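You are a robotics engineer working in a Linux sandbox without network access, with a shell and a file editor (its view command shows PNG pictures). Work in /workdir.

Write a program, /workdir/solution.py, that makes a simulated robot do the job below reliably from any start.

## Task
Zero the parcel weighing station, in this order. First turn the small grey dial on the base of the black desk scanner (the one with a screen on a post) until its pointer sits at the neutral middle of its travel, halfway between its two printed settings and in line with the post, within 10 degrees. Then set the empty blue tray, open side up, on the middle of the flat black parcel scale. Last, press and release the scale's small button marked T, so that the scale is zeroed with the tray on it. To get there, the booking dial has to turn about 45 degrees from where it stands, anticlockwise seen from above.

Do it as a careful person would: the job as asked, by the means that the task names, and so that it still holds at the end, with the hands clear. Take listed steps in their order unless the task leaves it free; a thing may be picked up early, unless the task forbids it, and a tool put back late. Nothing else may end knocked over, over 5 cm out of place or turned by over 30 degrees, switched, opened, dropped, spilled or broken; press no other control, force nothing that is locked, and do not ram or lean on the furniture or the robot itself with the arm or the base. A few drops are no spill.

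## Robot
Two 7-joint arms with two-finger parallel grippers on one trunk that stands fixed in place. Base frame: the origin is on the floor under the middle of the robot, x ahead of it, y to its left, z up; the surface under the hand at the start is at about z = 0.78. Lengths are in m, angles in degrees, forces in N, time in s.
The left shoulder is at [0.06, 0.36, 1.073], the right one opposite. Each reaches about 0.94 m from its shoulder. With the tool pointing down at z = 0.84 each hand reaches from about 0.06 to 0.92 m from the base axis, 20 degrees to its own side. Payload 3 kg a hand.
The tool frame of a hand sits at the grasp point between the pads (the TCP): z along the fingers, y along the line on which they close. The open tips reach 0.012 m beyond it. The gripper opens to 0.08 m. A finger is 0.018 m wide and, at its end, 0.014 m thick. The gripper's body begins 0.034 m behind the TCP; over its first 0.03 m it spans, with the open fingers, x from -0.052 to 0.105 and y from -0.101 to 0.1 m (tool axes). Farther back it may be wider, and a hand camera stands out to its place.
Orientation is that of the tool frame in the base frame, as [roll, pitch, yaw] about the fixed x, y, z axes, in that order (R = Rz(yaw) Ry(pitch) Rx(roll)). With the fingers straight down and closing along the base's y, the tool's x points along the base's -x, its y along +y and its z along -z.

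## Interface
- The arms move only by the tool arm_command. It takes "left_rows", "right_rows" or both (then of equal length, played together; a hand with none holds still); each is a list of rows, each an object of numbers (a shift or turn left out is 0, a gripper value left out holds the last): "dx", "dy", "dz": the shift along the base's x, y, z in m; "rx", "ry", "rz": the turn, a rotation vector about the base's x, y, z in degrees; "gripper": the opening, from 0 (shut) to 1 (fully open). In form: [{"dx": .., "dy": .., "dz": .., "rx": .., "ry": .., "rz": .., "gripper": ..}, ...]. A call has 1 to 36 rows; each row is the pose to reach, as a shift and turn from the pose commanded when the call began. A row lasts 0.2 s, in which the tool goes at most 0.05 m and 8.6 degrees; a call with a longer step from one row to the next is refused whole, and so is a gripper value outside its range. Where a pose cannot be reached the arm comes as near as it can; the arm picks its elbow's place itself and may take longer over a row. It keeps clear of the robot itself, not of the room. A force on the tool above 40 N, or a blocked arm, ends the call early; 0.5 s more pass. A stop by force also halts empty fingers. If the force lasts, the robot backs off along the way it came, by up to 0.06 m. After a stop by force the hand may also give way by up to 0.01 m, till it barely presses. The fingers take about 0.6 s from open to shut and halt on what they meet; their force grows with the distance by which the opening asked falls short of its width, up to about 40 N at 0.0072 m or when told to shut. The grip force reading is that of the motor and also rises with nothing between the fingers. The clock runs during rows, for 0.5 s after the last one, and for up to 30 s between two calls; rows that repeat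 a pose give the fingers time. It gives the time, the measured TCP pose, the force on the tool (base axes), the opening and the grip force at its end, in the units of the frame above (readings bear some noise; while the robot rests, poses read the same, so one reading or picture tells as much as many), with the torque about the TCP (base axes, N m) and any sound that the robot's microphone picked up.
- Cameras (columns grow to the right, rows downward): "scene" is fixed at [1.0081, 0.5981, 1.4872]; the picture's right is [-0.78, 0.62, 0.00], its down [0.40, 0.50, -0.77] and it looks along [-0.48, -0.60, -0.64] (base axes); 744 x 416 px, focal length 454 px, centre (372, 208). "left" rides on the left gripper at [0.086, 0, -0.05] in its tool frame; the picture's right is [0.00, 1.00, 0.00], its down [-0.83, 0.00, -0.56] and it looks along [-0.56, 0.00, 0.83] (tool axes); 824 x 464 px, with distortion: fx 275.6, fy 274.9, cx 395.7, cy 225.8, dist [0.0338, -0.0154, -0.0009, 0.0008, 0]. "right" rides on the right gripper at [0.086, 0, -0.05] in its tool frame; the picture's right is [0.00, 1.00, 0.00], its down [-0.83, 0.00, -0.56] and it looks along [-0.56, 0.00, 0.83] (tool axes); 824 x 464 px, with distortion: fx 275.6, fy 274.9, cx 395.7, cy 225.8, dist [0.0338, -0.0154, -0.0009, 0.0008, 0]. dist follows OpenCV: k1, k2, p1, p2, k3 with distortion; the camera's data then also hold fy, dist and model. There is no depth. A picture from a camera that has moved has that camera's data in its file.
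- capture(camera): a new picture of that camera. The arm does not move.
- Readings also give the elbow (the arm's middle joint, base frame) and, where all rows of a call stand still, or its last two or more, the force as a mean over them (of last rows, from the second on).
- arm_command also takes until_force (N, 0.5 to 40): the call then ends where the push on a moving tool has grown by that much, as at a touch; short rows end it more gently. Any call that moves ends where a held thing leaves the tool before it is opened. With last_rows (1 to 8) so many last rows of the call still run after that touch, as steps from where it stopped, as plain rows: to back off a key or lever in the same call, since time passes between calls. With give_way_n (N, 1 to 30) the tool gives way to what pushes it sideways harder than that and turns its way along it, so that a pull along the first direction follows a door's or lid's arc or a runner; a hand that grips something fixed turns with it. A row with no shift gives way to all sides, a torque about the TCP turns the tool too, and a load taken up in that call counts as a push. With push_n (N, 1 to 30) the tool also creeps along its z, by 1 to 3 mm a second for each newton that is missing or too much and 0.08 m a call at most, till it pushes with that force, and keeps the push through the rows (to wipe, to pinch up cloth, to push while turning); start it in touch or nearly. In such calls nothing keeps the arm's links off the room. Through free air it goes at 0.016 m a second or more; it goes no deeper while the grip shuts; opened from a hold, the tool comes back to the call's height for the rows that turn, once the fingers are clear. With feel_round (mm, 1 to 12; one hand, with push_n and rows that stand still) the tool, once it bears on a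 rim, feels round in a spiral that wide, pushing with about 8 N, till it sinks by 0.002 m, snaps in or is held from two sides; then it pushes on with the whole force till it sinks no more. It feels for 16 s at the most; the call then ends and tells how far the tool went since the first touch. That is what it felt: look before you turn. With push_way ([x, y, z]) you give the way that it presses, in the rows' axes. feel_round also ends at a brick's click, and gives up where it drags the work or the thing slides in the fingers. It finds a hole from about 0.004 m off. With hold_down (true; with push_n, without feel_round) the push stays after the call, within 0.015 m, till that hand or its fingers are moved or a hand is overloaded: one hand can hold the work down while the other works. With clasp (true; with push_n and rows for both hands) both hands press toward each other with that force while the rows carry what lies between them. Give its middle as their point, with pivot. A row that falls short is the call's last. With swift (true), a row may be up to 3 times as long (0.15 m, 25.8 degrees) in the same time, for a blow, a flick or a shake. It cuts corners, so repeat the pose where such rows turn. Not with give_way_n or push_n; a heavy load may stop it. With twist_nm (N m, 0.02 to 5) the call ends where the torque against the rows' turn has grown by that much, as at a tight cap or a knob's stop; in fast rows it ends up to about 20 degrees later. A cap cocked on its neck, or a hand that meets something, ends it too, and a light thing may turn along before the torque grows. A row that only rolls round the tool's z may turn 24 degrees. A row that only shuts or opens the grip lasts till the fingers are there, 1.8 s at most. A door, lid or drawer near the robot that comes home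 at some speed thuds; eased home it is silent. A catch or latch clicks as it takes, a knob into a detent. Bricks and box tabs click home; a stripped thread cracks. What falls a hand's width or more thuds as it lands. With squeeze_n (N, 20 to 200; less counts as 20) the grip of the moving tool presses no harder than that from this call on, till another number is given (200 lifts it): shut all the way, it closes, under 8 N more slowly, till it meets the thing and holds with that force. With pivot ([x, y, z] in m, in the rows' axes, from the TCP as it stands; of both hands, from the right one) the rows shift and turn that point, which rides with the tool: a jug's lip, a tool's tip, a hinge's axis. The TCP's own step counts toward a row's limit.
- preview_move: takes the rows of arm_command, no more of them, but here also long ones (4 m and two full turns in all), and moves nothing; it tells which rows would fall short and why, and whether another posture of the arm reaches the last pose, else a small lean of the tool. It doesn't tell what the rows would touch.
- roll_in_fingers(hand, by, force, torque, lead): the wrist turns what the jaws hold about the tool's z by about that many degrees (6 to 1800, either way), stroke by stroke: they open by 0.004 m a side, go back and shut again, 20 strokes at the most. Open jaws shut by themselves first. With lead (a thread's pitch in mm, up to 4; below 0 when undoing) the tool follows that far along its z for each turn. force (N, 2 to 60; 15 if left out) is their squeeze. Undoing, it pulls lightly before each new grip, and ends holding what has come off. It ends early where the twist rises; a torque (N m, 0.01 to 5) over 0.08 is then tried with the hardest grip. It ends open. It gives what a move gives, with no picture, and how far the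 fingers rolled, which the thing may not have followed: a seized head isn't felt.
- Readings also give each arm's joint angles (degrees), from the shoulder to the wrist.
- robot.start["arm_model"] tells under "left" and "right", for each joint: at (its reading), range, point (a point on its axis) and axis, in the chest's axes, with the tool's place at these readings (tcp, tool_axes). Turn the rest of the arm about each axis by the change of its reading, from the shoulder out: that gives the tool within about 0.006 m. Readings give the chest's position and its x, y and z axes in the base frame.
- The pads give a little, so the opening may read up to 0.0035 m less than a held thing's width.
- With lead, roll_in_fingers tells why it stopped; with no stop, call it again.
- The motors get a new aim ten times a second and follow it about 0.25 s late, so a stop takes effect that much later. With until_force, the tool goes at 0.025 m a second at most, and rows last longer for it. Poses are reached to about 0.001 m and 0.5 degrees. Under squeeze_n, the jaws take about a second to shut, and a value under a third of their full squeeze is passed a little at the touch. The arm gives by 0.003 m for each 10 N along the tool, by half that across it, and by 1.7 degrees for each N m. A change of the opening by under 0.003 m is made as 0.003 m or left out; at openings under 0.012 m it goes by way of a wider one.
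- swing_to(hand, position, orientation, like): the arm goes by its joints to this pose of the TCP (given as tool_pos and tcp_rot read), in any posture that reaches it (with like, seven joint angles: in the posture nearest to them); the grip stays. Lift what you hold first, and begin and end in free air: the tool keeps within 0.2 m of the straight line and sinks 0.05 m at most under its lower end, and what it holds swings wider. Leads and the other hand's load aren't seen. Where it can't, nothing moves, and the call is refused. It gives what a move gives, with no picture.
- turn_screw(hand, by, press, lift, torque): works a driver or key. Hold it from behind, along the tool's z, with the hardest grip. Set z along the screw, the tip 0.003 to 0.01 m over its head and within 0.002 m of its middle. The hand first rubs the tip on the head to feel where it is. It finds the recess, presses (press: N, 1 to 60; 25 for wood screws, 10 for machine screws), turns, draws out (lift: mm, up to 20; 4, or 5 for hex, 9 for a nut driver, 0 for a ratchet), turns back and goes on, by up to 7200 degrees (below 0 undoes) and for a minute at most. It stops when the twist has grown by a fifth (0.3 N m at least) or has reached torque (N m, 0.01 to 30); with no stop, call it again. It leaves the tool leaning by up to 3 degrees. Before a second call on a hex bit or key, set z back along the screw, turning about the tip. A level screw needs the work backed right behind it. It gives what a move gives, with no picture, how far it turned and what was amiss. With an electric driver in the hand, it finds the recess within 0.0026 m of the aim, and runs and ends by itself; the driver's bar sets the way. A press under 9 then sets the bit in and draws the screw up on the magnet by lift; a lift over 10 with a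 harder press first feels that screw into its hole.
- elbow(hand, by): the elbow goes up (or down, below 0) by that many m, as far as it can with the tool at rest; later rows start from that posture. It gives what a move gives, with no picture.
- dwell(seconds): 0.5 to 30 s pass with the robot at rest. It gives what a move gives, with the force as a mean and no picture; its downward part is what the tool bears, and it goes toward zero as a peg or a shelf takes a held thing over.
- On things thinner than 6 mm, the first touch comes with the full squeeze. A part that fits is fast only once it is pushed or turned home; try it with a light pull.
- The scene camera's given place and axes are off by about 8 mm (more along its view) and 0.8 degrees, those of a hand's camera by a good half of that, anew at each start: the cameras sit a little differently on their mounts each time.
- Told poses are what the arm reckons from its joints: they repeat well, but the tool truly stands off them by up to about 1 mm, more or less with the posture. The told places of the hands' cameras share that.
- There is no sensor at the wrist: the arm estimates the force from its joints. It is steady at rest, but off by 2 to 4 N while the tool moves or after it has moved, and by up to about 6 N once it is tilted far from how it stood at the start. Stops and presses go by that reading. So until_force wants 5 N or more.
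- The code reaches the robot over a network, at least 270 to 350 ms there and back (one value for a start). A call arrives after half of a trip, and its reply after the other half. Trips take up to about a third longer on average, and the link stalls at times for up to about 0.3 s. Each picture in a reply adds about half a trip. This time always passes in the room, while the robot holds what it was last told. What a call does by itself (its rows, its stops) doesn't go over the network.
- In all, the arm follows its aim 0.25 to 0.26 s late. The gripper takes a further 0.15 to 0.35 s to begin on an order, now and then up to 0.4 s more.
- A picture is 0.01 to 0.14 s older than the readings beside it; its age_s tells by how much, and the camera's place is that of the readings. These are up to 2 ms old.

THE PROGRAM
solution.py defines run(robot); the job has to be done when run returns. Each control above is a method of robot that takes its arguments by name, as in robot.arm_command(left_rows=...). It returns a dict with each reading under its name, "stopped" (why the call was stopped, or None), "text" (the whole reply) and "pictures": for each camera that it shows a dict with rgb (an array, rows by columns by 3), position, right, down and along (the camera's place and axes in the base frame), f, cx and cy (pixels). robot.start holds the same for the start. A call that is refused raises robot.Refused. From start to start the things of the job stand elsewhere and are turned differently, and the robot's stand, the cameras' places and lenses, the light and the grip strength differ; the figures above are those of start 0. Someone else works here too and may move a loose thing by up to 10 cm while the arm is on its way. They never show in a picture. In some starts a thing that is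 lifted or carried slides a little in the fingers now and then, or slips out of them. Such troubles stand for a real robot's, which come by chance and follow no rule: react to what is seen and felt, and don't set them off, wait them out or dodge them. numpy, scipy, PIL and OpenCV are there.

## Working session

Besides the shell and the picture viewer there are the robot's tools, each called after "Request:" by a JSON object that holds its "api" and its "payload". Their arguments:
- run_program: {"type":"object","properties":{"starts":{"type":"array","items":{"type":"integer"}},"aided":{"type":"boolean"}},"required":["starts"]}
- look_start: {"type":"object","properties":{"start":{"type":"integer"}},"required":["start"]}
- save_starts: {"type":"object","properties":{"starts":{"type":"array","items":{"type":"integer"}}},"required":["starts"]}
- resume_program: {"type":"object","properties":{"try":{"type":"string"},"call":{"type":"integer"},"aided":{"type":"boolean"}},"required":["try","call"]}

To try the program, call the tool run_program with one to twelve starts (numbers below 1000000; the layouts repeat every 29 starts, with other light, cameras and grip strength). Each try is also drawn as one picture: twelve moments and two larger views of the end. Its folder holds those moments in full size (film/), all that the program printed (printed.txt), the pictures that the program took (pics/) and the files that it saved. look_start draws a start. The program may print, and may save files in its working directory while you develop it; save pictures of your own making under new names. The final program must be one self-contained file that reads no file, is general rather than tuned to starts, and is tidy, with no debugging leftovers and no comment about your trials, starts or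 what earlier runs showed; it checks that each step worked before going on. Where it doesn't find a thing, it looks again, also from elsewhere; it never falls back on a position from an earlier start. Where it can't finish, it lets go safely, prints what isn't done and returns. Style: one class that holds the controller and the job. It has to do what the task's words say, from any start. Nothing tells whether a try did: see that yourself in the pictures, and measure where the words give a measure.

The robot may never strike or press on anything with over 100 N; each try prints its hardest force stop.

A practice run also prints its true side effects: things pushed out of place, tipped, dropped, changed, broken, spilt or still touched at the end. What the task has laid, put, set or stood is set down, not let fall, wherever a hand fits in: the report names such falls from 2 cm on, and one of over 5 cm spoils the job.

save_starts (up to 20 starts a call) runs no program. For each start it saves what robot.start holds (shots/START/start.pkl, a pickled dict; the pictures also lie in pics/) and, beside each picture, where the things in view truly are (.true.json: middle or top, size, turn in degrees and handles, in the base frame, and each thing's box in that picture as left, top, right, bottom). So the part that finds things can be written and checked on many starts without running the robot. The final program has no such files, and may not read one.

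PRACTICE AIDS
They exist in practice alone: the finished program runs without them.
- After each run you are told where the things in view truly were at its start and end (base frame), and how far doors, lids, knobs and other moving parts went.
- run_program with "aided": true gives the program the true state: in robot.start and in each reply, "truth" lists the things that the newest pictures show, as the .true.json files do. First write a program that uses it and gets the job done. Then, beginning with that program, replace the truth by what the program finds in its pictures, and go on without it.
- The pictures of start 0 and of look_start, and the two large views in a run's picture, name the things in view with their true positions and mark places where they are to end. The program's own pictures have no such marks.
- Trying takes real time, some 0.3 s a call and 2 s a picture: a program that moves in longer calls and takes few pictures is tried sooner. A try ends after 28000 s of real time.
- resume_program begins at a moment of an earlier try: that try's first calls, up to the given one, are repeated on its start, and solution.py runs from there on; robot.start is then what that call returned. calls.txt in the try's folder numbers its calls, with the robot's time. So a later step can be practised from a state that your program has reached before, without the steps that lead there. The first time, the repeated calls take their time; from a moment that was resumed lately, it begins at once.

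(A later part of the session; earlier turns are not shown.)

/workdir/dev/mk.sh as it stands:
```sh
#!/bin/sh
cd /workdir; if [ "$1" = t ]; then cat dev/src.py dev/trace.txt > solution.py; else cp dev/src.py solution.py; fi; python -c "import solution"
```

```bash
cd /workdir && sed -n 283,362p dev/src.py && sh dev/mk.sh && md5sum solution.py && diff dev/src_v2.py dev/src.py
```

```text
                    button = (letter.min(0) + letter.max(0)) / 2
                    heading = self.wrap(self.bearing(button - display) + 90)
                    return SimpleNamespace(display=display, button=button, heading=heading,
                                           pan=display + DISPLAY_TO_PAN * self.unit(heading),
                                           zero=self.shows_zero(view, display, heading))
        return None

    def shows_zero(self, view, display, heading):
        """Whether the display reads "0 g": two characters, the first of them a tall ring."""
        grey = self.plan(view, PAN_TOP, display, (0.027, 0.0105), 0.00025, heading - 90)[0][..., 1]
        ink = 1 - grey / np.maximum(cv2.morphologyEx(grey, cv2.MORPH_CLOSE, np.ones((31, 31), np.uint8)), 1)
        outlines, nesting = cv2.findContours((ink > 0.5 * ink.max()).astype(np.uint8), cv2.RETR_CCOMP,
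                                             cv2.CHAIN_APPROX_SIMPLE)
        boxes = [cv2.boundingRect(outline) for outline in outlines]
        characters = sorted((box, nesting[0, i, 2]) for i, box in enumerate(boxes)
                            if nesting[0, i, 3] < 0 and box[3] > 28)
        if len(characters) != 2:
            return False
        box, hole = characters[0]
        return hole >= 0 and boxes[hole][3] > 0.5 * box[3]

    @staticmethod
    def blueness(rgb):
        """1 for the tray's colour, 0 for any other."""
        red, green, blue = np.moveaxis(rgb, -1, 0)
        return np.clip(((np.minimum(blue, 1.5 * green) - red) / (blue + red + 8) - 0.14) / 0.12, 0, 1)

    def find_tray(self, view, rim, centre, reach, yaws=range(0, 180, 5)):
        """Lay the tray's rim over the blue in the picture: on a coarse grid first, then along its edges."""
        cell = 0.003
        box = tuple(2 * round(side / cell / 2) + 1 for side in TRAY[:2])
        best, best_score = None, 0.08
        for yaw in yaws:
            rgb, seen, xy = self.plan(view, rim, centre, TRAY[:2] / 2 + reach, cell, yaw)
            score = cv2.boxFilter((2 * self.blueness(rgb) - 1) * seen, -1, box, borderType=cv2.BORDER_CONSTANT)
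            score[np.linalg.norm(xy - centre, axis=-1) > reach] = 0
            if score.max() > best_score:
                best, best_score = np.append(xy[np.unravel_index(score.argmax(), score.shape)], yaw), score.max()
        if best is None:
            return None
        run = np.linspace(-0.46, 0.46, 30)
        outward = np.repeat([(1, 0), (-1, 0), (0, 1), (0, -1)], len(run), axis=0)
        outline = (outward / 2 + np.tile(run, 4)[:, None] * np.abs(outward[:, ::-1])) * TRAY[:2]
        across = outline + np.linspace(-0.012, 0.012, 25)[:, None, None] * outward
        slopes = np.c_[outward, outline[:, 0] * outward[:, 1] - outline[:, 1] * outward[:, 0]]
        for _ in range(4):
            points = np.dstack([best[:2] + across @ self.axes(best[2]), np.full(across.shape[:2], rim)])
            rgb, seen = self.colours(view, (points - view.origin) @ view.axes.T)
            blue = self.blueness(rgb)
            sharp = seen.all(0) & (blue[:4].mean(0) > 0.7) & (blue[-4:].mean(0) < 0.3)
            error = (blue.sum(0) - 12.5) * 0.001
            weighted = slopes.T * sharp / np.hypot(1, error / 0.003)
            step = np.linalg.solve(weighted @ slopes + 1e-3 * np.eye(3), weighted @ error)
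            best += np.append(step[:2] @ self.axes(best[2]), np.degrees(step[2]))
        if sharp.reshape(2, -1).sum(1).min() < 3:
            return None
        return SimpleNamespace(centre=best[:2], yaw=best[2], rim=rim)

    def find_obstacles(self, views):
        """Points that stand higher than the tray, from the level at which the views agree."""
        levels = TABLE + np.arange(-0.01, 0.155, 0.005)
        centre = np.mean([view.origin[:2] for view in views], axis=0)
        match = []
        for level in levels:
            colours, seen, places = zip(*(self.plan(view, level, centre, (0.38, 0.28), 0.002) for view in views))
            detail = [grey - cv2.blur(grey, (7, 7)) for grey in np.log(np.mean(colours, -1) + 10)]
            shared = cv2.blur(np.mean(detail, 0) ** 2, (11, 11))
            differing = cv2.blur(np.var(detail, 0), (11, 11))
            inside = cv2.erode(np.all(seen, 0).astype(np.uint8), np.ones((17, 17), np.uint8))
            match.append(inside * shared / (differing + 0.0003))
        match = np.array(match)
        height = levels[match.argmax(0)]
        rival = np.where(np.abs(levels[:, None, None] - height) > 0.022, match, 0).max(0)
        sure = (match.max(0) > np.maximum(3, 2 * rival)) & (height > TABLE + 0.045) & (height < levels[-1])
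        sure = cv2.morphologyEx(sure.astype(np.uint8), cv2.MORPH_OPEN, np.ones((3, 3), np.uint8)) > 0
        return np.c_[places[0][sure], height[sure]]

    # ---- The dial

    def prepare(self):
1481a9daace6b2a36cc468ef714f74d1  solution.py
80,81c80,84
<     def within_reach(point, reach=REACH):
<         return SHOULDER + (point - SHOULDER) * min(1, reach / np.linalg.norm(point - SHOULDER))
---
>     def towards(start, goal, distance):
>         return start + (goal - start) * distance / max(distance, np.linalg.norm(goal - start))
> 
>     def within_reach(self, point, reach=REACH):
>         return self.towards(SHOULDER, point, reach)
512a516,521
>     def ease(self, goal, wall, step):
>         """Move the tray a short way at a time. False as soon as it slides, for its lip then spreads the pads."""
>         stretches = 1 + int(np.linalg.norm((goal - self.pose())[:3]) / 0.05)
>         return all(self.move(pose, step=step) and self.opening() < wall + 0.002
>                    for pose in np.linspace(self.pose(), goal, stretches + 1)[1:])
> 
514c523
<         """Bring the tray over the pan, along the front of the scale. False where it sags or is lost."""
---
>         """Bring the tray over the pan, along the front of the scale. False where it is lost or sags over the table."""
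516,527c525,542
<         azimuth = self.scale.heading + 90
<         if self.on_scale(tray.centre):
<             height, route = self.pose()[2] + 0.04, [grip.goal]
<         else:
<             beside = min(0, (tray.centre - self.scale.pan) @ left + 0.05)
<             lane = [grip.goal - 0.16 * ahead + offset * left for offset in (beside, max(beside, -0.05))]
<             height, route = TRAVEL, [*map(self.within_reach, lane), grip.goal]
<         wall = self.opening()
<         return (self.move((*grip.point, self.pose()[2] + 0.025, grip.azimuth, 0), step=0.008)
<                 and self.move((*grip.point, height, grip.azimuth, 0), step=0.02)
<                 and self.opening() < wall + 0.002
<                 and all(self.move((*point, height, azimuth, 0), step=0.025) for point in route)
---
>         azimuth, wall = self.scale.heading + 90, self.opening()
>         height = self.pose()[2] + 0.04 if self.on_scale(tray.centre) else TRAVEL
>         if not (self.ease((*grip.point, self.pose()[2] + 0.025, grip.azimuth, 0), wall, 0.008)
>                 and self.ease((*grip.point, height, grip.azimuth, 0), wall, 0.02)):
>             return False
>         route = [(*grip.goal, height, azimuth, 0)]
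>         if not self.on_scale(tray.centre):
>             beside = min(0, (tray.centre - self.scale.pan) @ left + 0.02)
>             lane = [grip.goal - 0.16 * ahead + max(beside, offset) * left for offset in (beside, -0.21, -0.05)]
>             entry, corner, front = ((*self.within_reach(point), height, azimuth, 0) for point in lane)
>             if not self.ease(entry, wall, 0.025):
>                 return False
>             if not self.ease(corner, wall, 0.025):
>                 if self.holding:
>                     self.move(entry, step=0.025)
>                 return False
>             route.insert(0, front)
>         return (all(self.move(pose, step=0.025) for pose in route)
529a545,551
>     def lay_back(self, tray, grip):
>         """Lower a sagging tray while backing off, so that its low edge does not plough over the table."""
>         x, y, z, azimuth, _ = self.pose()
>         place = self.towards(np.array([x, y]), grip.point, 0.055)
>         self.move((*place, min(z, tray.rim + 0.05), azimuth, 0), step=0.005, until_force=6)
>         self.set_down(tray.rim)
> 
554d575
<                 x, y, _, azimuth, _ = self.pose()
556c577,578
<                     self.set_down(tray.rim)
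---
>                     self.lay_back(tray, grip)
>                 x, y, _, azimuth, _ = self.pose()
```

Request:
{"api": "run_program", "payload": {"starts": [143,144,145,146,147,148,149,150,151,152,153,154]}}

```text
start 143: the program ran to its end; ended at 127 s after 71 calls; force stops 0; side effects: none; picture: runs/028_start143/film.png
truly, at the start (base frame, m): booking dial middle [0.915, 0.18, 0.819], turned to 45.0 degrees (shut -45.0, open 45.0); weighing tray middle [0.417, -0.267, 0.795], turned 169.0 degrees; parcel scale pan top [0.688, 0.18, 0.808], turned -90.0 degrees; parcel scale tare button middle [0.555, 0.099, 0.809], slid to -0.0 (shut 0.0, open 0.002); ink pad middle [0.643, -0.16, 0.787], turned -90.0 degrees; ink pad lid middle [0.716, -0.16, 0.784], turned to 178.0 degrees (shut 0.0, open 178.0); mailing bag middle [0.565, 0.441, 0.793], turned -164.0 degrees; print key middle [0.848, -0.1, 0.858], slid to -0.0 (shut 0.0, open 0.003); rubber stamp middle [0.67, -0.03, 0.819], turned -90.0 degrees; parcel scale middle [0.67, 0.18, 0.794], turned -90.0 degrees; printer lid latch middle [0.883, -0.105, 0.864], slid to -0.0 (shut 0.0, open 0.006); scanner trigger middle [0.909, -0.25, 0.885], slid to -0.0 (shut 0.0, open 0.004); printer power switch middle [0.847, -0.02, 0.859], turned to -12.0 degrees (shut -12.0, open 12.0); delivery card middle [0.53, -0.06, 0.78], turned -90.0 degrees; hand scanner middle [0.911, -0.25, 0.866], turned -90.0 degrees; desk scanner middle [0.839, 0.18, 1.032], turned -90.0 degrees
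truly, at the end (base frame, m): booking dial middle [0.915, 0.18, 0.819], turned to 1.1 degrees (shut -45.0, open 45.0); weighing tray middle [0.687, 0.181, 0.823], turned 91.0 degrees; parcel scale pan top [0.688, 0.18, 0.808], turned -90.0 degrees; parcel scale tare button middle [0.555, 0.099, 0.809], slid to -0.0 (shut 0.0, open 0.002); parcel scale middle [0.67, 0.18, 0.794], turned -90.0 degrees; rubber stamp middle [0.67, -0.03, 0.819], turned -90.0 degrees; delivery card middle [0.53, -0.06, 0.78], turned -90.0 degrees; stained parcel middle [0.34, 0.0, 0.832], turned -90.0 degrees; mailing bag middle [0.565, 0.441, 0.793], turned -164.0 degrees; printer power switch middle [0.847, -0.02, 0.859], turned to -12.0 degrees (shut -12.0, open 12.0); desk scanner middle [0.839, 0.18, 1.032], turned -90.0 degrees; ink pad middle [0.643, -0.16, 0.787], turned -90.0 degrees; clear key middle [0.925, 0.085, 0.813], slid to -0.0 (shut 0.0, open 0.003); print key middle [0.848, -0.1, 0.858], slid to -0.0 (shut 0.0, open 0.003); ink pad lid middle [0.716, -0.16, 0.784], turned to 178.0 degrees (shut 0.0, open 178.0); label printer middle [0.896, -0.06, 0.82], turned -90.0 degrees
truly, parts that move: booking dial turns from -45 (shut) to 45 (open) degrees: 45 at the start, 1.1 to 45 on the way, 1.1 at the end; parcel scale tare button slides from 0 (shut) to 2 (open) mm: -0 at the start, -0 to 1.5 on the way, -0 at the end; ink pad lid turns from 0 (shut) to 178 (open) degrees: 178 at the start, 178 to 178 on the way, 178 at the end; print key slides from 0 (shut) to 3 (open) mm: -0 at the start, -0 to -0 on the way, -0 at the end; printer lid latch slides from 0 (shut) to 6 (open) mm: -0 at the start, -0 to -0 on the way, -0 at the end; scanner trigger slides from 0 (shut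) to 4 (open) mm: -0 at the start, -0 to -0 on the way, -0 at the end; printer power switch turns from -12 (shut) to 12 (open) degrees: -12 at the start, -12 to -12 on the way, -12 at the end; scanner power switch turns from -12 (shut) to 12 (open) degrees: -12 at the start, -12 to -12 on the way, -12 at the end
The dial's pointer is -1.1 degrees from its middle.
The tray is 3 mm from the middle of the scale, and the display reads 0 g.

start 144: the program ran to its end; ended at 157 s after 88 calls; force stops 0; side effects: none; picture: runs/028_start144/film.png
truly, at the start (base frame, m): booking dial middle [0.915, 0.18, 0.819], turned to 45.0 degrees (shut -45.0, open 45.0); weighing tray middle [0.279, -0.199, 0.795], turned 90.0 degrees; parcel scale pan top [0.688, 0.18, 0.808], turned -90.0 degrees; parcel scale tare button middle [0.555, 0.099, 0.809], slid to -0.0 (shut 0.0, open 0.002); print key middle [0.848, -0.1, 0.858], slid to -0.0 (shut 0.0, open 0.003); parcel scale middle [0.67, 0.18, 0.794], turned -90.0 degrees; ink pad middle [0.643, -0.16, 0.787], turned -90.0 degrees; rubber stamp middle [0.67, -0.03, 0.819], turned -90.0 degrees; printer lid latch middle [0.883, -0.105, 0.864], slid to -0.0 (shut 0.0, open 0.006); ink pad lid middle [0.716, -0.16, 0.784], turned to 178.0 degrees (shut 0.0, open 178.0); mailing bag middle [0.565, 0.441, 0.793], turned -164.0 degrees; printer power switch middle [0.847, -0.02, 0.859], turned to -12.0 degrees (shut -12.0, open 12.0); scanner trigger middle [0.909, -0.25, 0.885], slid to -0.0 (shut 0.0, open 0.004); hand scanner middle [0.911, -0.25, 0.866], turned -90.0 degrees; delivery card middle [0.53, -0.06, 0.78], turned -90.0 degrees; stained parcel middle [0.34, 0.0, 0.832], turned -90.0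 degrees
truly, at the end (base frame, m): booking dial middle [0.915, 0.18, 0.819], turned to 1.6 degrees (shut -45.0, open 45.0); weighing tray middle [0.687, 0.181, 0.823], turned 90.0 degrees; parcel scale pan top [0.688, 0.18, 0.808], turned -90.0 degrees; parcel scale tare button middle [0.555, 0.099, 0.809], slid to -0.0 (shut 0.0, open 0.002); parcel scale middle [0.67, 0.18, 0.794], turned -90.0 degrees; rubber stamp middle [0.67, -0.03, 0.819], turned -90.0 degrees; delivery card middle [0.53, -0.06, 0.78], turned -90.0 degrees; stained parcel middle [0.34, 0.0, 0.832], turned -90.0 degrees; mailing bag middle [0.565, 0.441, 0.793], turned -164.0 degrees; printer power switch middle [0.847, -0.02, 0.859], turned to -12.0 degrees (shut -12.0, open 12.0); desk scanner middle [0.839, 0.18, 1.032], turned -90.0 degrees; ink pad middle [0.643, -0.16, 0.787], turned -90.0 degrees; clear key middle [0.925, 0.085, 0.813], slid to -0.0 (shut 0.0, open 0.003); print key middle [0.848, -0.1, 0.858], slid to -0.0 (shut 0.0, open 0.003); scanner power switch middle [0.925, 0.275, 0.814], turned to -12.0 degrees (shut -12.0, open 12.0); ink pad lid middle [0.716, -0.16, 0.784], turned to 178.0 degrees (shut 0.0, open 178.0)
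truly, parts that move: booking dial turns from -45 (shut) to 45 (open) degrees: 45 at the start, 1.6 to 45 on the way, 1.6 at the end; parcel scale tare button slides from 0 (shut) to 2 (open) mm: -0 at the start, -0 to 1.5 on the way, -0 at the end; print key slides from 0 (shut) to 3 (open) mm: -0 at the start, -0 to -0 on the way, -0 at the end; printer lid latch slides from 0 (shut) to 6 (open) mm: -0 at the start, -0 to -0 on the way, -0 at the end; ink pad lid turns from 0 (shut) to 178 (open) degrees: 178 at the start, 178 to 178 on the way, 178 at the end; printer power switch turns from -12 (shut) to 12 (open) degrees: -12 at the start, -12 to -12 on the way, -12 at the end; scanner trigger slides from 0 (shut) to 4 (open) mm: -0 at the start, -0 to -0 on the way, -0 at the end; scanner power switch turns from -12 (shut) to 12 (open) degrees: -12 at the start, -12 to -12 on the way, -12 at the end
The dial's pointer is -1.6 degrees from its middle.
The tray has slipped in the fingers.
The tray is 2 mm from the middle of the scale, and the display reads 0 g.

start 145: the program ran to its end; ended at 124 s after 71 calls; force stops 0; side effects: none; picture: runs/028_start145/film.png
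truly, at the start (base frame, m): booking dial middle [0.915, 0.18, 0.819], turned to 45.0 degrees (shut -45.0, open 45.0); weighing tray middle [0.372, -0.23, 0.795], turned -99.0 degrees; parcel scale pan top [0.688, 0.18, 0.808], turned -90.0 degrees; parcel scale tare button middle [0.555, 0.099, 0.809], slid to -0.0 (shut 0.0, open 0.002); parcel scale middle [0.67, 0.18, 0.794], turned -90.0 degrees; mailing bag middle [0.565, 0.441, 0.793], turned -164.0 degrees; desk scanner middle [0.839, 0.18, 1.032], turned -90.0 degrees; ink pad middle [0.643, -0.16, 0.787], turned -90.0 degrees; rubber stamp middle [0.67, -0.03, 0.819], turned -90.0 degrees; ink pad lid middle [0.716, -0.16, 0.784], turned to 178.0 degrees (shut 0.0, open 178.0); delivery card middle [0.53, -0.06, 0.78], turned -90.0 degrees; mailing bag middle [0.829, 0.432, 0.796], turned -104.0 degrees; print key middle [0.848, -0.1, 0.858], slid to -0.0 (shut 0.0, open 0.003); scanner trigger middle [0.909, -0.25, 0.885], slid to -0.0 (shut 0.0, open 0.004)
truly, at the end (base frame, m): booking dial middle [0.915, 0.18, 0.819], turned to 1.9 degrees (shut -45.0, open 45.0); weighing tray middle [0.689, 0.183, 0.823], turned -89.0 degrees; parcel scale pan top [0.688, 0.18, 0.808], turned -90.0 degrees; parcel scale tare button middle [0.555, 0.099, 0.809], slid to -0.0 (shut 0.0, open 0.002); parcel scale middle [0.67, 0.18, 0.794], turned -90.0 degrees; rubber stamp middle [0.67, -0.03, 0.819], turned -90.0 degrees; delivery card middle [0.53, -0.06, 0.78], turned -90.0 degrees; stained parcel middle [0.34, 0.0, 0.832], turned -90.0 degrees; mailing bag middle [0.565, 0.441, 0.793], turned -164.0 degrees; printer power switch middle [0.847, -0.02, 0.859], turned to -12.0 degrees (shut -12.0, open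 12.0); desk scanner middle [0.839, 0.18, 1.032], turned -90.0 degrees; ink pad middle [0.643, -0.16, 0.787], turned -90.0 degrees; clear key middle [0.925, 0.085, 0.813], slid to -0.0 (shut 0.0, open 0.003); print key middle [0.848, -0.1, 0.858], slid to -0.0 (shut 0.0, open 0.003); scanner power switch middle [0.925, 0.275, 0.814], turned to -12.0 degrees (shut -12.0, open 12.0); ink pad lid middle [0.716, -0.16, 0.784], turned to 178.0 degrees (shut 0.0, open 178.0)
truly, parts that move: booking dial turns from -45 (shut) to 45 (open) degrees: 45 at the start, 1.9 to 45 on the way, 1.9 at the end; parcel scale tare button slides from 0 (shut) to 2 (open) mm: -0 at the start, -0 to 1.6 on the way, -0 at the end; ink pad lid turns from 0 (shut) to 178 (open) degrees: 178 at the start, 178 to 178 on the way, 178 at the end; print key slides from 0 (shut) to 3 (open) mm: -0 at the start, -0 to -0 on the way, -0 at the end; scanner trigger slides from 0 (shut) to 4 (open) mm: -0 at the start, -0 to -0 on the way, -0 at the end; printer power switch turns from -12 (shut) to 12 (open) degrees: -12 at the start, -12 to -12 on the way, -12 at the end; scanner power switch turns from -12 (shut) to 12 (open) degrees: -12 at the start, -12 to -12 on the way, -12 at the end; clear key slides from 0 (shut) to 3 (open) mm: -0 at the start, -0 to -0 on the way, -0 at the end
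The dial's pointer is -1.9 degrees from its middle.
The tray is 2 mm from the middle of the scale, and the display reads 0 g.

start 146: the program ran to its end; ended at 123 s after 71 calls; force stops 0; side effects: none; picture: runs/028_start146/film.png
truly, at the start (base frame, m): booking dial middle [0.965, 0.18, 0.819], turned to 45.0 degrees (shut -45.0, open 45.0); weighing tray middle [0.401, -0.248, 0.795], turned -100.0 degrees; parcel scale pan top [0.738, 0.18, 0.808], turned -90.0 degrees; parcel scale tare button middle [0.605, 0.099, 0.809], slid to -0.0 (shut 0.0, open 0.002); ink pad middle [0.693, -0.16, 0.787], turned -90.0 degrees; delivery card middle [0.58, -0.06, 0.78], turned -90.0 degrees; ink pad lid middle [0.766, -0.16, 0.784], turned to 178.0 degrees (shut 0.0, open 178.0); rubber stamp middle [0.72, -0.03, 0.819], turned -90.0 degrees; parcel scale middle [0.72, 0.18, 0.794], turned -90.0 degrees; print key middle [0.898, -0.1, 0.858], slid to -0.0 (shut 0.0, open 0.003); mailing bag middle [0.615, 0.441, 0.793], turned -164.0 degrees; stained parcel middle [0.39, 0.0, 0.832], turned -90.0 degrees; scanner trigger middle [0.959, -0.25, 0.885], slid to -0.0 (shut 0.0, open 0.004); printer lid latch middle [0.933, -0.105, 0.864], slid to -0.0 (shut 0.0, open 0.006); printer power switch middle [0.897, -0.02, 0.859], turned to -12.0 degrees (shut -12.0, open 12.0); hand scanner middle [0.961, -0.25, 0.866], turned -90.0 degrees
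truly, at the end (base frame, m): booking dial middle [0.965, 0.18, 0.819], turned to 1.5 degrees (shut -45.0, open 45.0); weighing tray middle [0.737, 0.183, 0.823], turned -89.0 degrees; parcel scale pan top [0.738, 0.18, 0.808], turned -90.0 degrees; parcel scale tare button middle [0.605, 0.099, 0.809], slid to -0.0 (shut 0.0, open 0.002); parcel scale middle [0.72, 0.18, 0.794], turned -90.0 degrees; rubber stamp middle [0.72, -0.03, 0.819], turned -90.0 degrees; delivery card middle [0.58, -0.06, 0.78], turned -90.0 degrees; stained parcel middle [0.39, 0.0, 0.832], turned -90.0 degrees; mailing bag middle [0.615, 0.441, 0.793], turned -164.0 degrees; printer power switch middle [0.897, -0.02, 0.859], turned to -12.0 degrees (shut -12.0, open 12.0); desk scanner middle [0.889, 0.18, 1.032], turned -90.0 degrees; ink pad middle [0.693, -0.16, 0.787], turned -90.0 degrees; clear key middle [0.975, 0.085, 0.813], slid to -0.0 (shut 0.0, open 0.003); print key middle [0.898, -0.1, 0.858], slid to -0.0 (shut 0.0, open 0.003); scanner power switch middle [0.975, 0.275, 0.814], turned to -12.0 degrees (shut -12.0, open 12.0); ink pad lid middle [0.766, -0.16, 0.784], turned to 178.0 degrees (shut 0.0, open 178.0)
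truly, parts that move: booking dial turns from -45 (shut) to 45 (open) degrees: 45 at the start, 1.4 to 45 on the way, 1.5 at the end; parcel scale tare button slides from 0 (shut) to 2 (open) mm: -0 at the start, -0 to 1.5 on the way, -0 at the end; ink pad lid turns from 0 (shut) to 178 (open) degrees: 178 at the start, 178 to 178 on the way, 178 at the end; print key slides from 0 (shut) to 3 (open) mm: -0 at the start, -0 to -0 on the way, -0 at the end; scanner trigger slides from 0 (shut) to 4 (open) mm: -0 at the start, -0 to -0 on the way, -0 at the end; printer lid latch slides from 0 (shut) to 6 (open) mm: -0 at the start, -0 to -0 on the way, -0 at the end; printer power switch turns from -12 (shut) to 12 (open) degrees: -12 at the start, -12 to -12 on the way, -12 at the end; scanner power switch turns from -12 (shut) to 12 (open) degrees: -12 at the start, -12 to -12 on the way, -12 at the end
The dial's pointer is -1.9 degrees from its middle.
The tray is 3 mm from the middle of the scale, and the display reads 0 g.

start 147: the program ran to its end; ended at 125 s after 71 calls; force stops 0; side effects: none; picture: runs/028_start147/film.png
truly, at the start (base frame, m): booking dial middle [0.965, 0.23, 0.819], turned to 45.0 degrees (shut -45.0, open 45.0); weighing tray middle [0.365, -0.17, 0.795], turned -175.0 degrees; parcel scale pan top [0.738, 0.23, 0.808], turned -90.0 degrees; parcel scale tare button middle [0.605, 0.149, 0.809], slid to -0.0 (shut 0.0, open 0.002); mailing bag middle [0.615, 0.491, 0.793], turned -164.0 degrees; parcel scale middle [0.72, 0.23, 0.794], turned -90.0 degrees; ink pad middle [0.693, -0.11, 0.787], turned -90.0 degrees; delivery card middle [0.58, -0.01, 0.78], turned -90.0 degrees; stained parcel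 middle [0.39, 0.05, 0.832], turned -90.0 degrees; rubber stamp middle [0.72, 0.02, 0.819], turned -90.0 degrees; ink pad lid middle [0.766, -0.11, 0.784], turned to 178.0 degrees (shut 0.0, open 178.0); desk scanner middle [0.889, 0.23, 1.032], turned -90.0 degrees
truly, at the end (base frame, m): booking dial middle [0.965, 0.23, 0.819], turned to 1.5 degrees (shut -45.0, open 45.0); weighing tray middle [0.738, 0.232, 0.823], turned 90.0 degrees; parcel scale pan top [0.738, 0.23, 0.808], turned -90.0 degrees; parcel scale tare button middle [0.605, 0.149, 0.809], slid to -0.0 (shut 0.0, open 0.002); parcel scale middle [0.72, 0.23, 0.794], turned -90.0 degrees; rubber stamp middle [0.72, 0.02, 0.819], turned -90.0 degrees; delivery card middle [0.58, -0.01, 0.78], turned -90.0 degrees; stained parcel middle [0.39, 0.05, 0.832], turned -90.0 degrees; mailing bag middle [0.615, 0.491, 0.793], turned -164.0 degrees; printer power switch middle [0.897, 0.03, 0.859], turned to -12.0 degrees (shut -12.0, open 12.0); desk scanner middle [0.889, 0.23, 1.032], turned -90.0 degrees; ink pad middle [0.693, -0.11, 0.787], turned -90.0 degrees; clear key middle [0.975, 0.135, 0.813], slid to -0.0 (shut 0.0, open 0.003); print key middle [0.898, -0.05, 0.858], slid to -0.0 (shut 0.0, open 0.003); scanner power switch middle [0.975, 0.325, 0.814], turned to -12.0 degrees (shut -12.0, open 12.0); ink pad lid middle [0.766, -0.11, 0.784], turned to 178.0 degrees (shut 0.0, open 178.0)
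truly, parts that move: booking dial turns from -45 (shut) to 45 (open) degrees: 45 at the start, 1.4 to 45 on the way, 1.5 at the end; parcel scale tare button slides from 0 (shut) to 2 (open) mm: -0 at the start, -0 to 1.5 on the way, -0 at the end; ink pad lid turns from 0 (shut) to 178 (open) degrees: 178 at the start, 178 to 178 on the way, 178 at the end; printer power switch turns from -12 (shut) to 12 (open) degrees: -12 at the start, -12 to -12 on the way, -12 at the end; print key slides from 0 (shut) to 3 (open) mm: -0 at the start, -0 to -0 on the way, -0 at the end; scanner power switch turns from -12 (shut) to 12 (open) degrees: -12 at the start, -12 to -12 on the way, -12 at the end; clear key slides from 0 (shut) to 3 (open) mm: -0 at the start, -0 to -0 on the way, -0 at the end; printer lid latch slides from 0 (shut) to 6 (open) mm: -0 at the start, -0 to -0 on the way, -0 at the end
The dial's pointer is -1.4 degrees from its middle.
The tray is 2 mm from the middle of the scale, and the display reads 0 g.

start 148: the program ran to its end; ended at 165 s after 93 calls; force stops 0; side effects: none; picture: runs/028_start148/film.png
truly, at the start (base frame, m): booking dial middle [0.915, 0.23, 0.819], turned to 45.0 degrees (shut -45.0, open 45.0); weighing tray middle [0.316, -0.133, 0.795], turned 164.0 degrees; parcel scale pan top [0.688, 0.23, 0.808], turned -90.0 degrees; parcel scale tare button middle [0.555, 0.149, 0.809], slid to -0.0 (shut 0.0, open 0.002); rubber stamp middle [0.67, 0.02, 0.819], turned -90.0 degrees; ink pad middle [0.643, -0.11, 0.787], turned -90.0 degrees; delivery card middle [0.53, -0.01, 0.78], turned -90.0 degrees; ink pad lid middle [0.716, -0.11, 0.784], turned to 178.0 degrees (shut 0.0, open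 178.0); print key middle [0.848, -0.05, 0.858], slid to -0.0 (shut 0.0, open 0.003); printer power switch middle [0.847, 0.03, 0.859], turned to -12.0 degrees (shut -12.0, open 12.0); stained parcel middle [0.34, 0.05, 0.832], turned -90.0 degrees; printer lid latch middle [0.883, -0.055, 0.864], slid to -0.0 (shut 0.0, open 0.006); mailing bag middle [0.565, 0.491, 0.793], turned -164.0 degrees; scanner trigger middle [0.909, -0.2, 0.885], slid to -0.0 (shut 0.0, open 0.004); hand scanner middle [0.911, -0.2, 0.866], turned -90.0 degrees; label printer middle [0.896, -0.01, 0.82], turned -90.0 degrees
truly, at the end (base frame, m): booking dial middle [0.915, 0.23, 0.819], turned to 0.6 degrees (shut -45.0, open 45.0); weighing tray middle [0.688, 0.23, 0.823], turned 90.0 degrees; parcel scale pan top [0.688, 0.23, 0.808], turned -90.0 degrees; parcel scale tare button middle [0.555, 0.149, 0.809], slid to -0.0 (shut 0.0, open 0.002); parcel scale middle [0.67, 0.23, 0.794], turned -90.0 degrees; rubber stamp middle [0.67, 0.02, 0.819], turned -90.0 degrees; delivery card middle [0.53, -0.01, 0.78], turned -90.0 degrees; stained parcel middle [0.34, 0.05, 0.832], turned -90.0 degrees; mailing bag middle [0.565, 0.491, 0.793], turned -164.0 degrees; printer power switch middle [0.847, 0.03, 0.859], turned to -12.0 degrees (shut -12.0, open 12.0); desk scanner middle [0.839, 0.23, 1.032], turned -90.0 degrees; ink pad middle [0.643, -0.11, 0.787], turned -90.0 degrees; clear key middle [0.925, 0.135, 0.813], slid to -0.0 (shut 0.0, open 0.003); scanner power switch middle [0.925, 0.325, 0.814], turned to -12.0 degrees (shut -12.0, open 12.0); ink pad lid middle [0.716, -0.11, 0.784], turned to 178.0 degrees (shut 0.0, open 178.0); label printer middle [0.896, -0.01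, 0.82], turned -90.0 degrees
truly, parts that move: booking dial turns from -45 (shut) to 45 (open) degrees: 45 at the start, 0.6 to 45 on the way, 0.6 at the end; parcel scale tare button slides from 0 (shut) to 2 (open) mm: -0 at the start, -0 to 1.6 on the way, -0 at the end; ink pad lid turns from 0 (shut) to 178 (open) degrees: 178 at the start, 178 to 178 on the way, 178 at the end; print key slides from 0 (shut) to 3 (open) mm: -0 at the start, -0 to -0 on the way, -0 at the end; printer power switch turns from -12 (shut) to 12 (open) degrees: -12 at the start, -12 to -12 on the way, -12 at the end; printer lid latch slides from 0 (shut) to 6 (open) mm: -0 at the start, -0 to -0 on the way, -0 at the end; scanner trigger slides from 0 (shut) to 4 (open) mm: -0 at the start, -0 to -0 on the way, -0 at the end; clear key slides from 0 (shut) to 3 (open) mm: -0 at the start, -0 to -0 on the way, -0 at the end
The dial's pointer is -0.2 degrees from its middle.
The tray is 1 mm from the middle of the scale, and the display reads 0 g.

start 149: the program ran to its end; ended at 121 s after 71 calls; force stops 0; side effects: none; picture: runs/028_start149/film.png
truly, at the start (base frame, m): booking dial middle [0.915, 0.23, 0.819], turned to 45.0 degrees (shut -45.0, open 45.0); weighing tray middle [0.287, -0.166, 0.795], turned -53.0 degrees; parcel scale pan top [0.688, 0.23, 0.808], turned -90.0 degrees; parcel scale tare button middle [0.555, 0.149, 0.809], slid to -0.0 (shut 0.0, open 0.002); mailing bag middle [0.565, 0.491, 0.793], turned -164.0 degrees; delivery card middle [0.53, -0.01, 0.78], turned -90.0 degrees; rubber stamp middle [0.67, 0.02, 0.819], turned -90.0 degrees; ink pad middle [0.644, -0.11, 0.787], turned -90.0 degrees; stained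 parcel middle [0.34, 0.05, 0.832], turned -90.0 degrees; parcel scale middle [0.67, 0.23, 0.794], turned -90.0 degrees; ink pad lid middle [0.716, -0.11, 0.784], turned to 178.0 degrees (shut 0.0, open 178.0); print key middle [0.848, -0.05, 0.858], slid to -0.0 (shut 0.0, open 0.003); printer power switch middle [0.847, 0.03, 0.859], turned to -12.0 degrees (shut -12.0, open 12.0); printer lid latch middle [0.883, -0.055, 0.864], slid to -0.0 (shut 0.0, open 0.006)
truly, at the end (base frame, m): booking dial middle [0.915, 0.23, 0.819], turned to -1.3 degrees (shut -45.0, open 45.0); weighing tray middle [0.687, 0.233, 0.823], turned -90.0 degrees; parcel scale pan top [0.688, 0.23, 0.808], turned -90.0 degrees; parcel scale tare button middle [0.555, 0.149, 0.809], slid to -0.0 (shut 0.0, open 0.002); parcel scale middle [0.67, 0.23, 0.794], turned -90.0 degrees; rubber stamp middle [0.67, 0.02, 0.819], turned -90.0 degrees; delivery card middle [0.53, -0.01, 0.78], turned -90.0 degrees; stained parcel middle [0.34, 0.05, 0.832], turned -90.0 degrees; mailing bag middle [0.565, 0.491, 0.793], turned -164.0 degrees; printer power switch middle [0.847, 0.03, 0.859], turned to -12.0 degrees (shut -12.0, open 12.0); desk scanner middle [0.839, 0.23, 1.032], turned -90.0 degrees; ink pad middle [0.644, -0.11, 0.787], turned -90.0 degrees; clear key middle [0.925, 0.135, 0.813], slid to -0.0 (shut 0.0, open 0.003); print key middle [0.848, -0.05, 0.858], slid to -0.0 (shut 0.0, open 0.003); ink pad lid middle [0.716, -0.11, 0.784], turned to 178.0 degrees (shut 0.0, open 178.0); scanner power switch middle [0.924, 0.325, 0.814], turned to -12.0 degrees (shut -12.0, open 12.0)
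truly, parts that move: booking dial turns from -45 (shut) to 45 (open) degrees: 45 at the start, -1.3 to 45 on the way, -1.3 at the end; parcel scale tare button slides from 0 (shut) to 2 (open) mm: -0 at the start, -0 to 1.6 on the way, -0 at the end; ink pad lid turns from 0 (shut) to 178 (open) degrees: 178 at the start, 178 to 178 on the way, 178 at the end; print key slides from 0 (shut) to 3 (open) mm: -0 at the start, -0 to -0 on the way, -0 at the end; printer power switch turns from -12 (shut) to 12 (open) degrees: -12 at the start, -12 to -12 on the way, -12 at the end; printer lid latch slides from 0 (shut) to 6 (open) mm: -0 at the start, -0 to -0 on the way, -0 at the end; clear key slides from 0 (shut) to 3 (open) mm: -0 at the start, -0 to -0 on the way, -0 at the end; scanner power switch turns from -12 (shut) to 12 (open) degrees: -12 at the start, -12 to -12 on the way, -12 at the end
The dial's pointer is 1.5 degrees from its middle.
The tray is 3 mm from the middle of the scale, and the display reads 0 g.

start 150: the program ran to its end; ended at 126 s after 70 calls; force stops 0; side effects: none; picture: runs/028_start150/film.png
truly, at the start (base frame, m): booking dial middle [0.915, 0.18, 0.819], turned to 45.0 degrees (shut -45.0, open 45.0); weighing tray middle [0.351, -0.216, 0.795], turned 11.0 degrees; parcel scale pan top [0.688, 0.18, 0.808], turned -90.0 degrees; parcel scale tare button middle [0.555, 0.099, 0.809], slid to -0.0 (shut 0.0, open 0.002); mailing bag middle [0.565, 0.441, 0.793], turned -164.0 degrees; delivery card middle [0.53, -0.06, 0.78], turned -90.0 degrees; stained parcel middle [0.34, 0.0, 0.832], turned -90.0 degrees; ink pad middle [0.643, -0.16, 0.787], turned -90.0 degrees; rubber stamp middle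 [0.67, -0.03, 0.819], turned -90.0 degrees; ink pad lid middle [0.716, -0.16, 0.784], turned to 178.0 degrees (shut 0.0, open 178.0); parcel scale middle [0.67, 0.18, 0.794], turned -90.0 degrees; mailing bag middle [0.829, 0.432, 0.796], turned -104.0 degrees; print key middle [0.848, -0.1, 0.858], slid to -0.0 (shut 0.0, open 0.003); desk scanner middle [0.839, 0.18, 1.032], turned -90.0 degrees
truly, at the end (base frame, m): booking dial middle [0.915, 0.18, 0.819], turned to -1.3 degrees (shut -45.0, open 45.0); weighing tray middle [0.688, 0.179, 0.823], turned -90.0 degrees; parcel scale pan top [0.688, 0.18, 0.808], turned -90.0 degrees; parcel scale tare button middle [0.555, 0.099, 0.809], slid to -0.0 (shut 0.0, open 0.002); parcel scale middle [0.67, 0.18, 0.794], turned -90.0 degrees; rubber stamp middle [0.67, -0.03, 0.819], turned -90.0 degrees; delivery card middle [0.53, -0.06, 0.78], turned -90.0 degrees; stained parcel middle [0.34, 0.0, 0.832], turned -90.0 degrees; mailing bag middle [0.565, 0.441, 0.793], turned -164.0 degrees; printer power switch middle [0.847, -0.02, 0.859], turned to -12.0 degrees (shut -12.0, open 12.0); desk scanner middle [0.839, 0.18, 1.032], turned -90.0 degrees; ink pad middle [0.643, -0.16, 0.787], turned -90.0 degrees; clear key middle [0.925, 0.085, 0.813], slid to -0.0 (shut 0.0, open 0.003); print key middle [0.848, -0.1, 0.858], slid to -0.0 (shut 0.0, open 0.003); scanner power switch middle [0.925, 0.275, 0.814], turned to -12.0 degrees (shut -12.0, open 12.0); ink pad lid middle [0.716, -0.16, 0.784], turned to 178.0 degrees (shut 0.0, open 178.0)
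truly, parts that move: booking dial turns from -45 (shut) to 45 (open) degrees: 45 at the start, -1.3 to 45 on the way, -1.3 at the end; parcel scale tare button slides from 0 (shut) to 2 (open) mm: -0 at the start, -0 to 1.4 on the way, -0 at the end; ink pad lid turns from 0 (shut) to 178 (open) degrees: 178 at the start, 178 to 178 on the way, 178 at the end; print key slides from 0 (shut) to 3 (open) mm: -0 at the start, -0 to -0 on the way, -0 at the end; printer power switch turns from -12 (shut) to 12 (open) degrees: -12 at the start, -12 to -12 on the way, -12 at the end; scanner power switch turns from -12 (shut) to 12 (open) degrees: -12 at the start, -12 to -12 on the way, -12 at the end; clear key slides from 0 (shut) to 3 (open) mm: -0 at the start, -0 to -0 on the way, -0 at the end; printer lid latch slides from 0 (shut) to 6 (open) mm: -0 at the start, -0 to -0 on the way, -0 at the end
The dial's pointer is 1.0 degrees from its middle.
The tray is 1 mm from the middle of the scale, and the display reads 0 g.

start 151: the program ran to its end; ended at 133 s after 72 calls; force stops 0; side effects: none; picture: runs/028_start151/film.png
truly, at the start (base frame, m): booking dial middle [0.915, 0.18, 0.819], turned to 45.0 degrees (shut -45.0, open 45.0); weighing tray middle [0.321, -0.264, 0.795], turned 4.0 degrees; parcel scale pan top [0.688, 0.18, 0.808], turned -90.0 degrees; parcel scale tare button middle [0.555, 0.099, 0.809], slid to -0.0 (shut 0.0, open 0.002); rubber stamp middle [0.67, -0.03, 0.819], turned -90.0 degrees; ink pad middle [0.643, -0.16, 0.787], turned -90.0 degrees; ink pad lid middle [0.716, -0.16, 0.784], turned to 178.0 degrees (shut 0.0, open 178.0); delivery card middle [0.53, -0.06, 0.78], turned -90.0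 degrees; print key middle [0.848, -0.1, 0.858], slid to -0.0 (shut 0.0, open 0.003); printer power switch middle [0.847, -0.02, 0.859], turned to -12.0 degrees (shut -12.0, open 12.0); mailing bag middle [0.565, 0.441, 0.793], turned -164.0 degrees; printer lid latch middle [0.883, -0.105, 0.864], slid to -0.0 (shut 0.0, open 0.006); parcel scale middle [0.67, 0.18, 0.794], turned -90.0 degrees; scanner trigger middle [0.909, -0.25, 0.885], slid to -0.0 (shut 0.0, open 0.004); hand scanner middle [0.911, -0.25, 0.866], turned -90.0 degrees; stained parcel middle [0.34, 0.0, 0.832], turned -90.0 degrees
truly, at the end (base frame, m): booking dial middle [0.915, 0.18, 0.819], turned to 1.1 degrees (shut -45.0, open 45.0); weighing tray middle [0.687, 0.181, 0.823], turned -89.0 degrees; parcel scale pan top [0.688, 0.18, 0.808], turned -90.0 degrees; parcel scale tare button middle [0.555, 0.099, 0.809], slid to -0.0 (shut 0.0, open 0.002); parcel scale middle [0.67, 0.18, 0.794], turned -90.0 degrees; rubber stamp middle [0.67, -0.03, 0.819], turned -90.0 degrees; delivery card middle [0.53, -0.06, 0.78], turned -90.0 degrees; stained parcel middle [0.34, 0.0, 0.832], turned -90.0 degrees; mailing bag middle [0.565, 0.441, 0.793], turned -164.0 degrees; printer power switch middle [0.847, -0.02, 0.859], turned to -12.0 degrees (shut -12.0, open 12.0); desk scanner middle [0.839, 0.18, 1.032], turned -90.0 degrees; ink pad middle [0.643, -0.16, 0.787], turned -90.0 degrees; clear key middle [0.925, 0.085, 0.813], slid to -0.0 (shut 0.0, open 0.003); print key middle [0.848, -0.1, 0.858], slid to -0.0 (shut 0.0, open 0.003); scanner power switch middle [0.925, 0.275, 0.814], turned to -12.0 degrees (shut -12.0, open 12.0); ink pad lid middle [0.716, -0.16, 0.784], turned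 to 178.0 degrees (shut 0.0, open 178.0)
truly, parts that move: booking dial turns from -45 (shut) to 45 (open) degrees: 45 at the start, 1.1 to 45 on the way, 1.1 at the end; parcel scale tare button slides from 0 (shut) to 2 (open) mm: -0 at the start, -0 to 1.5 on the way, -0 at the end; ink pad lid turns from 0 (shut) to 178 (open) degrees: 178 at the start, 178 to 178 on the way, 178 at the end; print key slides from 0 (shut) to 3 (open) mm: -0 at the start, -0 to -0 on the way, -0 at the end; printer power switch turns from -12 (shut) to 12 (open) degrees: -12 at the start, -12 to -12 on the way, -12 at the end; printer lid latch slides from 0 (shut) to 6 (open) mm: -0 at the start, -0 to -0 on the way, -0 at the end; scanner trigger slides from 0 (shut) to 4 (open) mm: -0 at the start, -0 to -0 on the way, -0 at the end; scanner power switch turns from -12 (shut) to 12 (open) degrees: -12 at the start, -12 to -12 on the way, -12 at the end
The dial's pointer is -0.9 degrees from its middle.
The tray is 2 mm from the middle of the scale, and the display reads 0 g.

start 152: the program ran to its end; ended at 127 s after 70 calls; force stops 0; side effects: none; picture: runs/028_start152/film.png
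truly, at the start (base frame, m): booking dial middle [0.915, 0.23, 0.819], turned to 45.0 degrees (shut -45.0, open 45.0); weighing tray middle [0.39, -0.184, 0.795], turned 1.0 degrees; parcel scale pan top [0.688, 0.23, 0.808], turned -90.0 degrees; parcel scale tare button middle [0.555, 0.149, 0.809], slid to -0.0 (shut 0.0, open 0.002); ink pad middle [0.644, -0.11, 0.787], turned -90.0 degrees; print key middle [0.848, -0.05, 0.858], slid to -0.0 (shut 0.0, open 0.003); rubber stamp middle [0.67, 0.02, 0.819], turned -90.0 degrees; ink pad lid middle [0.716, -0.11, 0.784], turned to 178.0 degrees (shut 0.0, open 178.0); printer lid latch middle [0.883, -0.055, 0.864], slid to -0.0 (shut 0.0, open 0.006); printer power switch middle [0.847, 0.03, 0.859], turned to -12.0 degrees (shut -12.0, open 12.0); mailing bag middle [0.565, 0.491, 0.793], turned -164.0 degrees; scanner trigger middle [0.909, -0.2, 0.885], slid to -0.0 (shut 0.0, open 0.004); hand scanner middle [0.912, -0.2, 0.866], turned -90.0 degrees; delivery card middle [0.53, -0.01, 0.78], turned -90.0 degrees; label printer middle [0.896, -0.01, 0.82], turned -90.0 degrees; printer lid middle [0.951, -0.01, 0.868], turned to 0.0 degrees (shut 0.0, open 105.0)
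truly, at the end (base frame, m): booking dial middle [0.915, 0.23, 0.819], turned to 0.3 degrees (shut -45.0, open 45.0); weighing tray middle [0.688, 0.23, 0.823], turned -90.0 degrees; parcel scale pan top [0.688, 0.23, 0.808], turned -90.0 degrees; parcel scale tare button middle [0.555, 0.149, 0.809], slid to -0.0 (shut 0.0, open 0.002); parcel scale middle [0.67, 0.23, 0.794], turned -90.0 degrees; rubber stamp middle [0.67, 0.02, 0.819], turned -90.0 degrees; delivery card middle [0.53, -0.01, 0.78], turned -90.0 degrees; stained parcel middle [0.34, 0.05, 0.832], turned -90.0 degrees; mailing bag middle [0.565, 0.491, 0.793], turned -164.0 degrees; printer power switch middle [0.847, 0.03, 0.859], turned to -12.0 degrees (shut -12.0, open 12.0); desk scanner middle [0.839, 0.23, 1.032], turned -90.0 degrees; ink pad middle [0.644, -0.11, 0.787], turned -90.0 degrees; clear key middle [0.925, 0.135, 0.813], slid to -0.0 (shut 0.0, open 0.003); print key middle [0.848, -0.05, 0.858], slid to -0.0 (shut 0.0, open 0.003); ink pad lid middle [0.716, -0.11, 0.784], turned to 178.0 degrees (shut 0.0, open 178.0); label printer middle [0.896, -0.01, 0.82], turned -90.0 degrees
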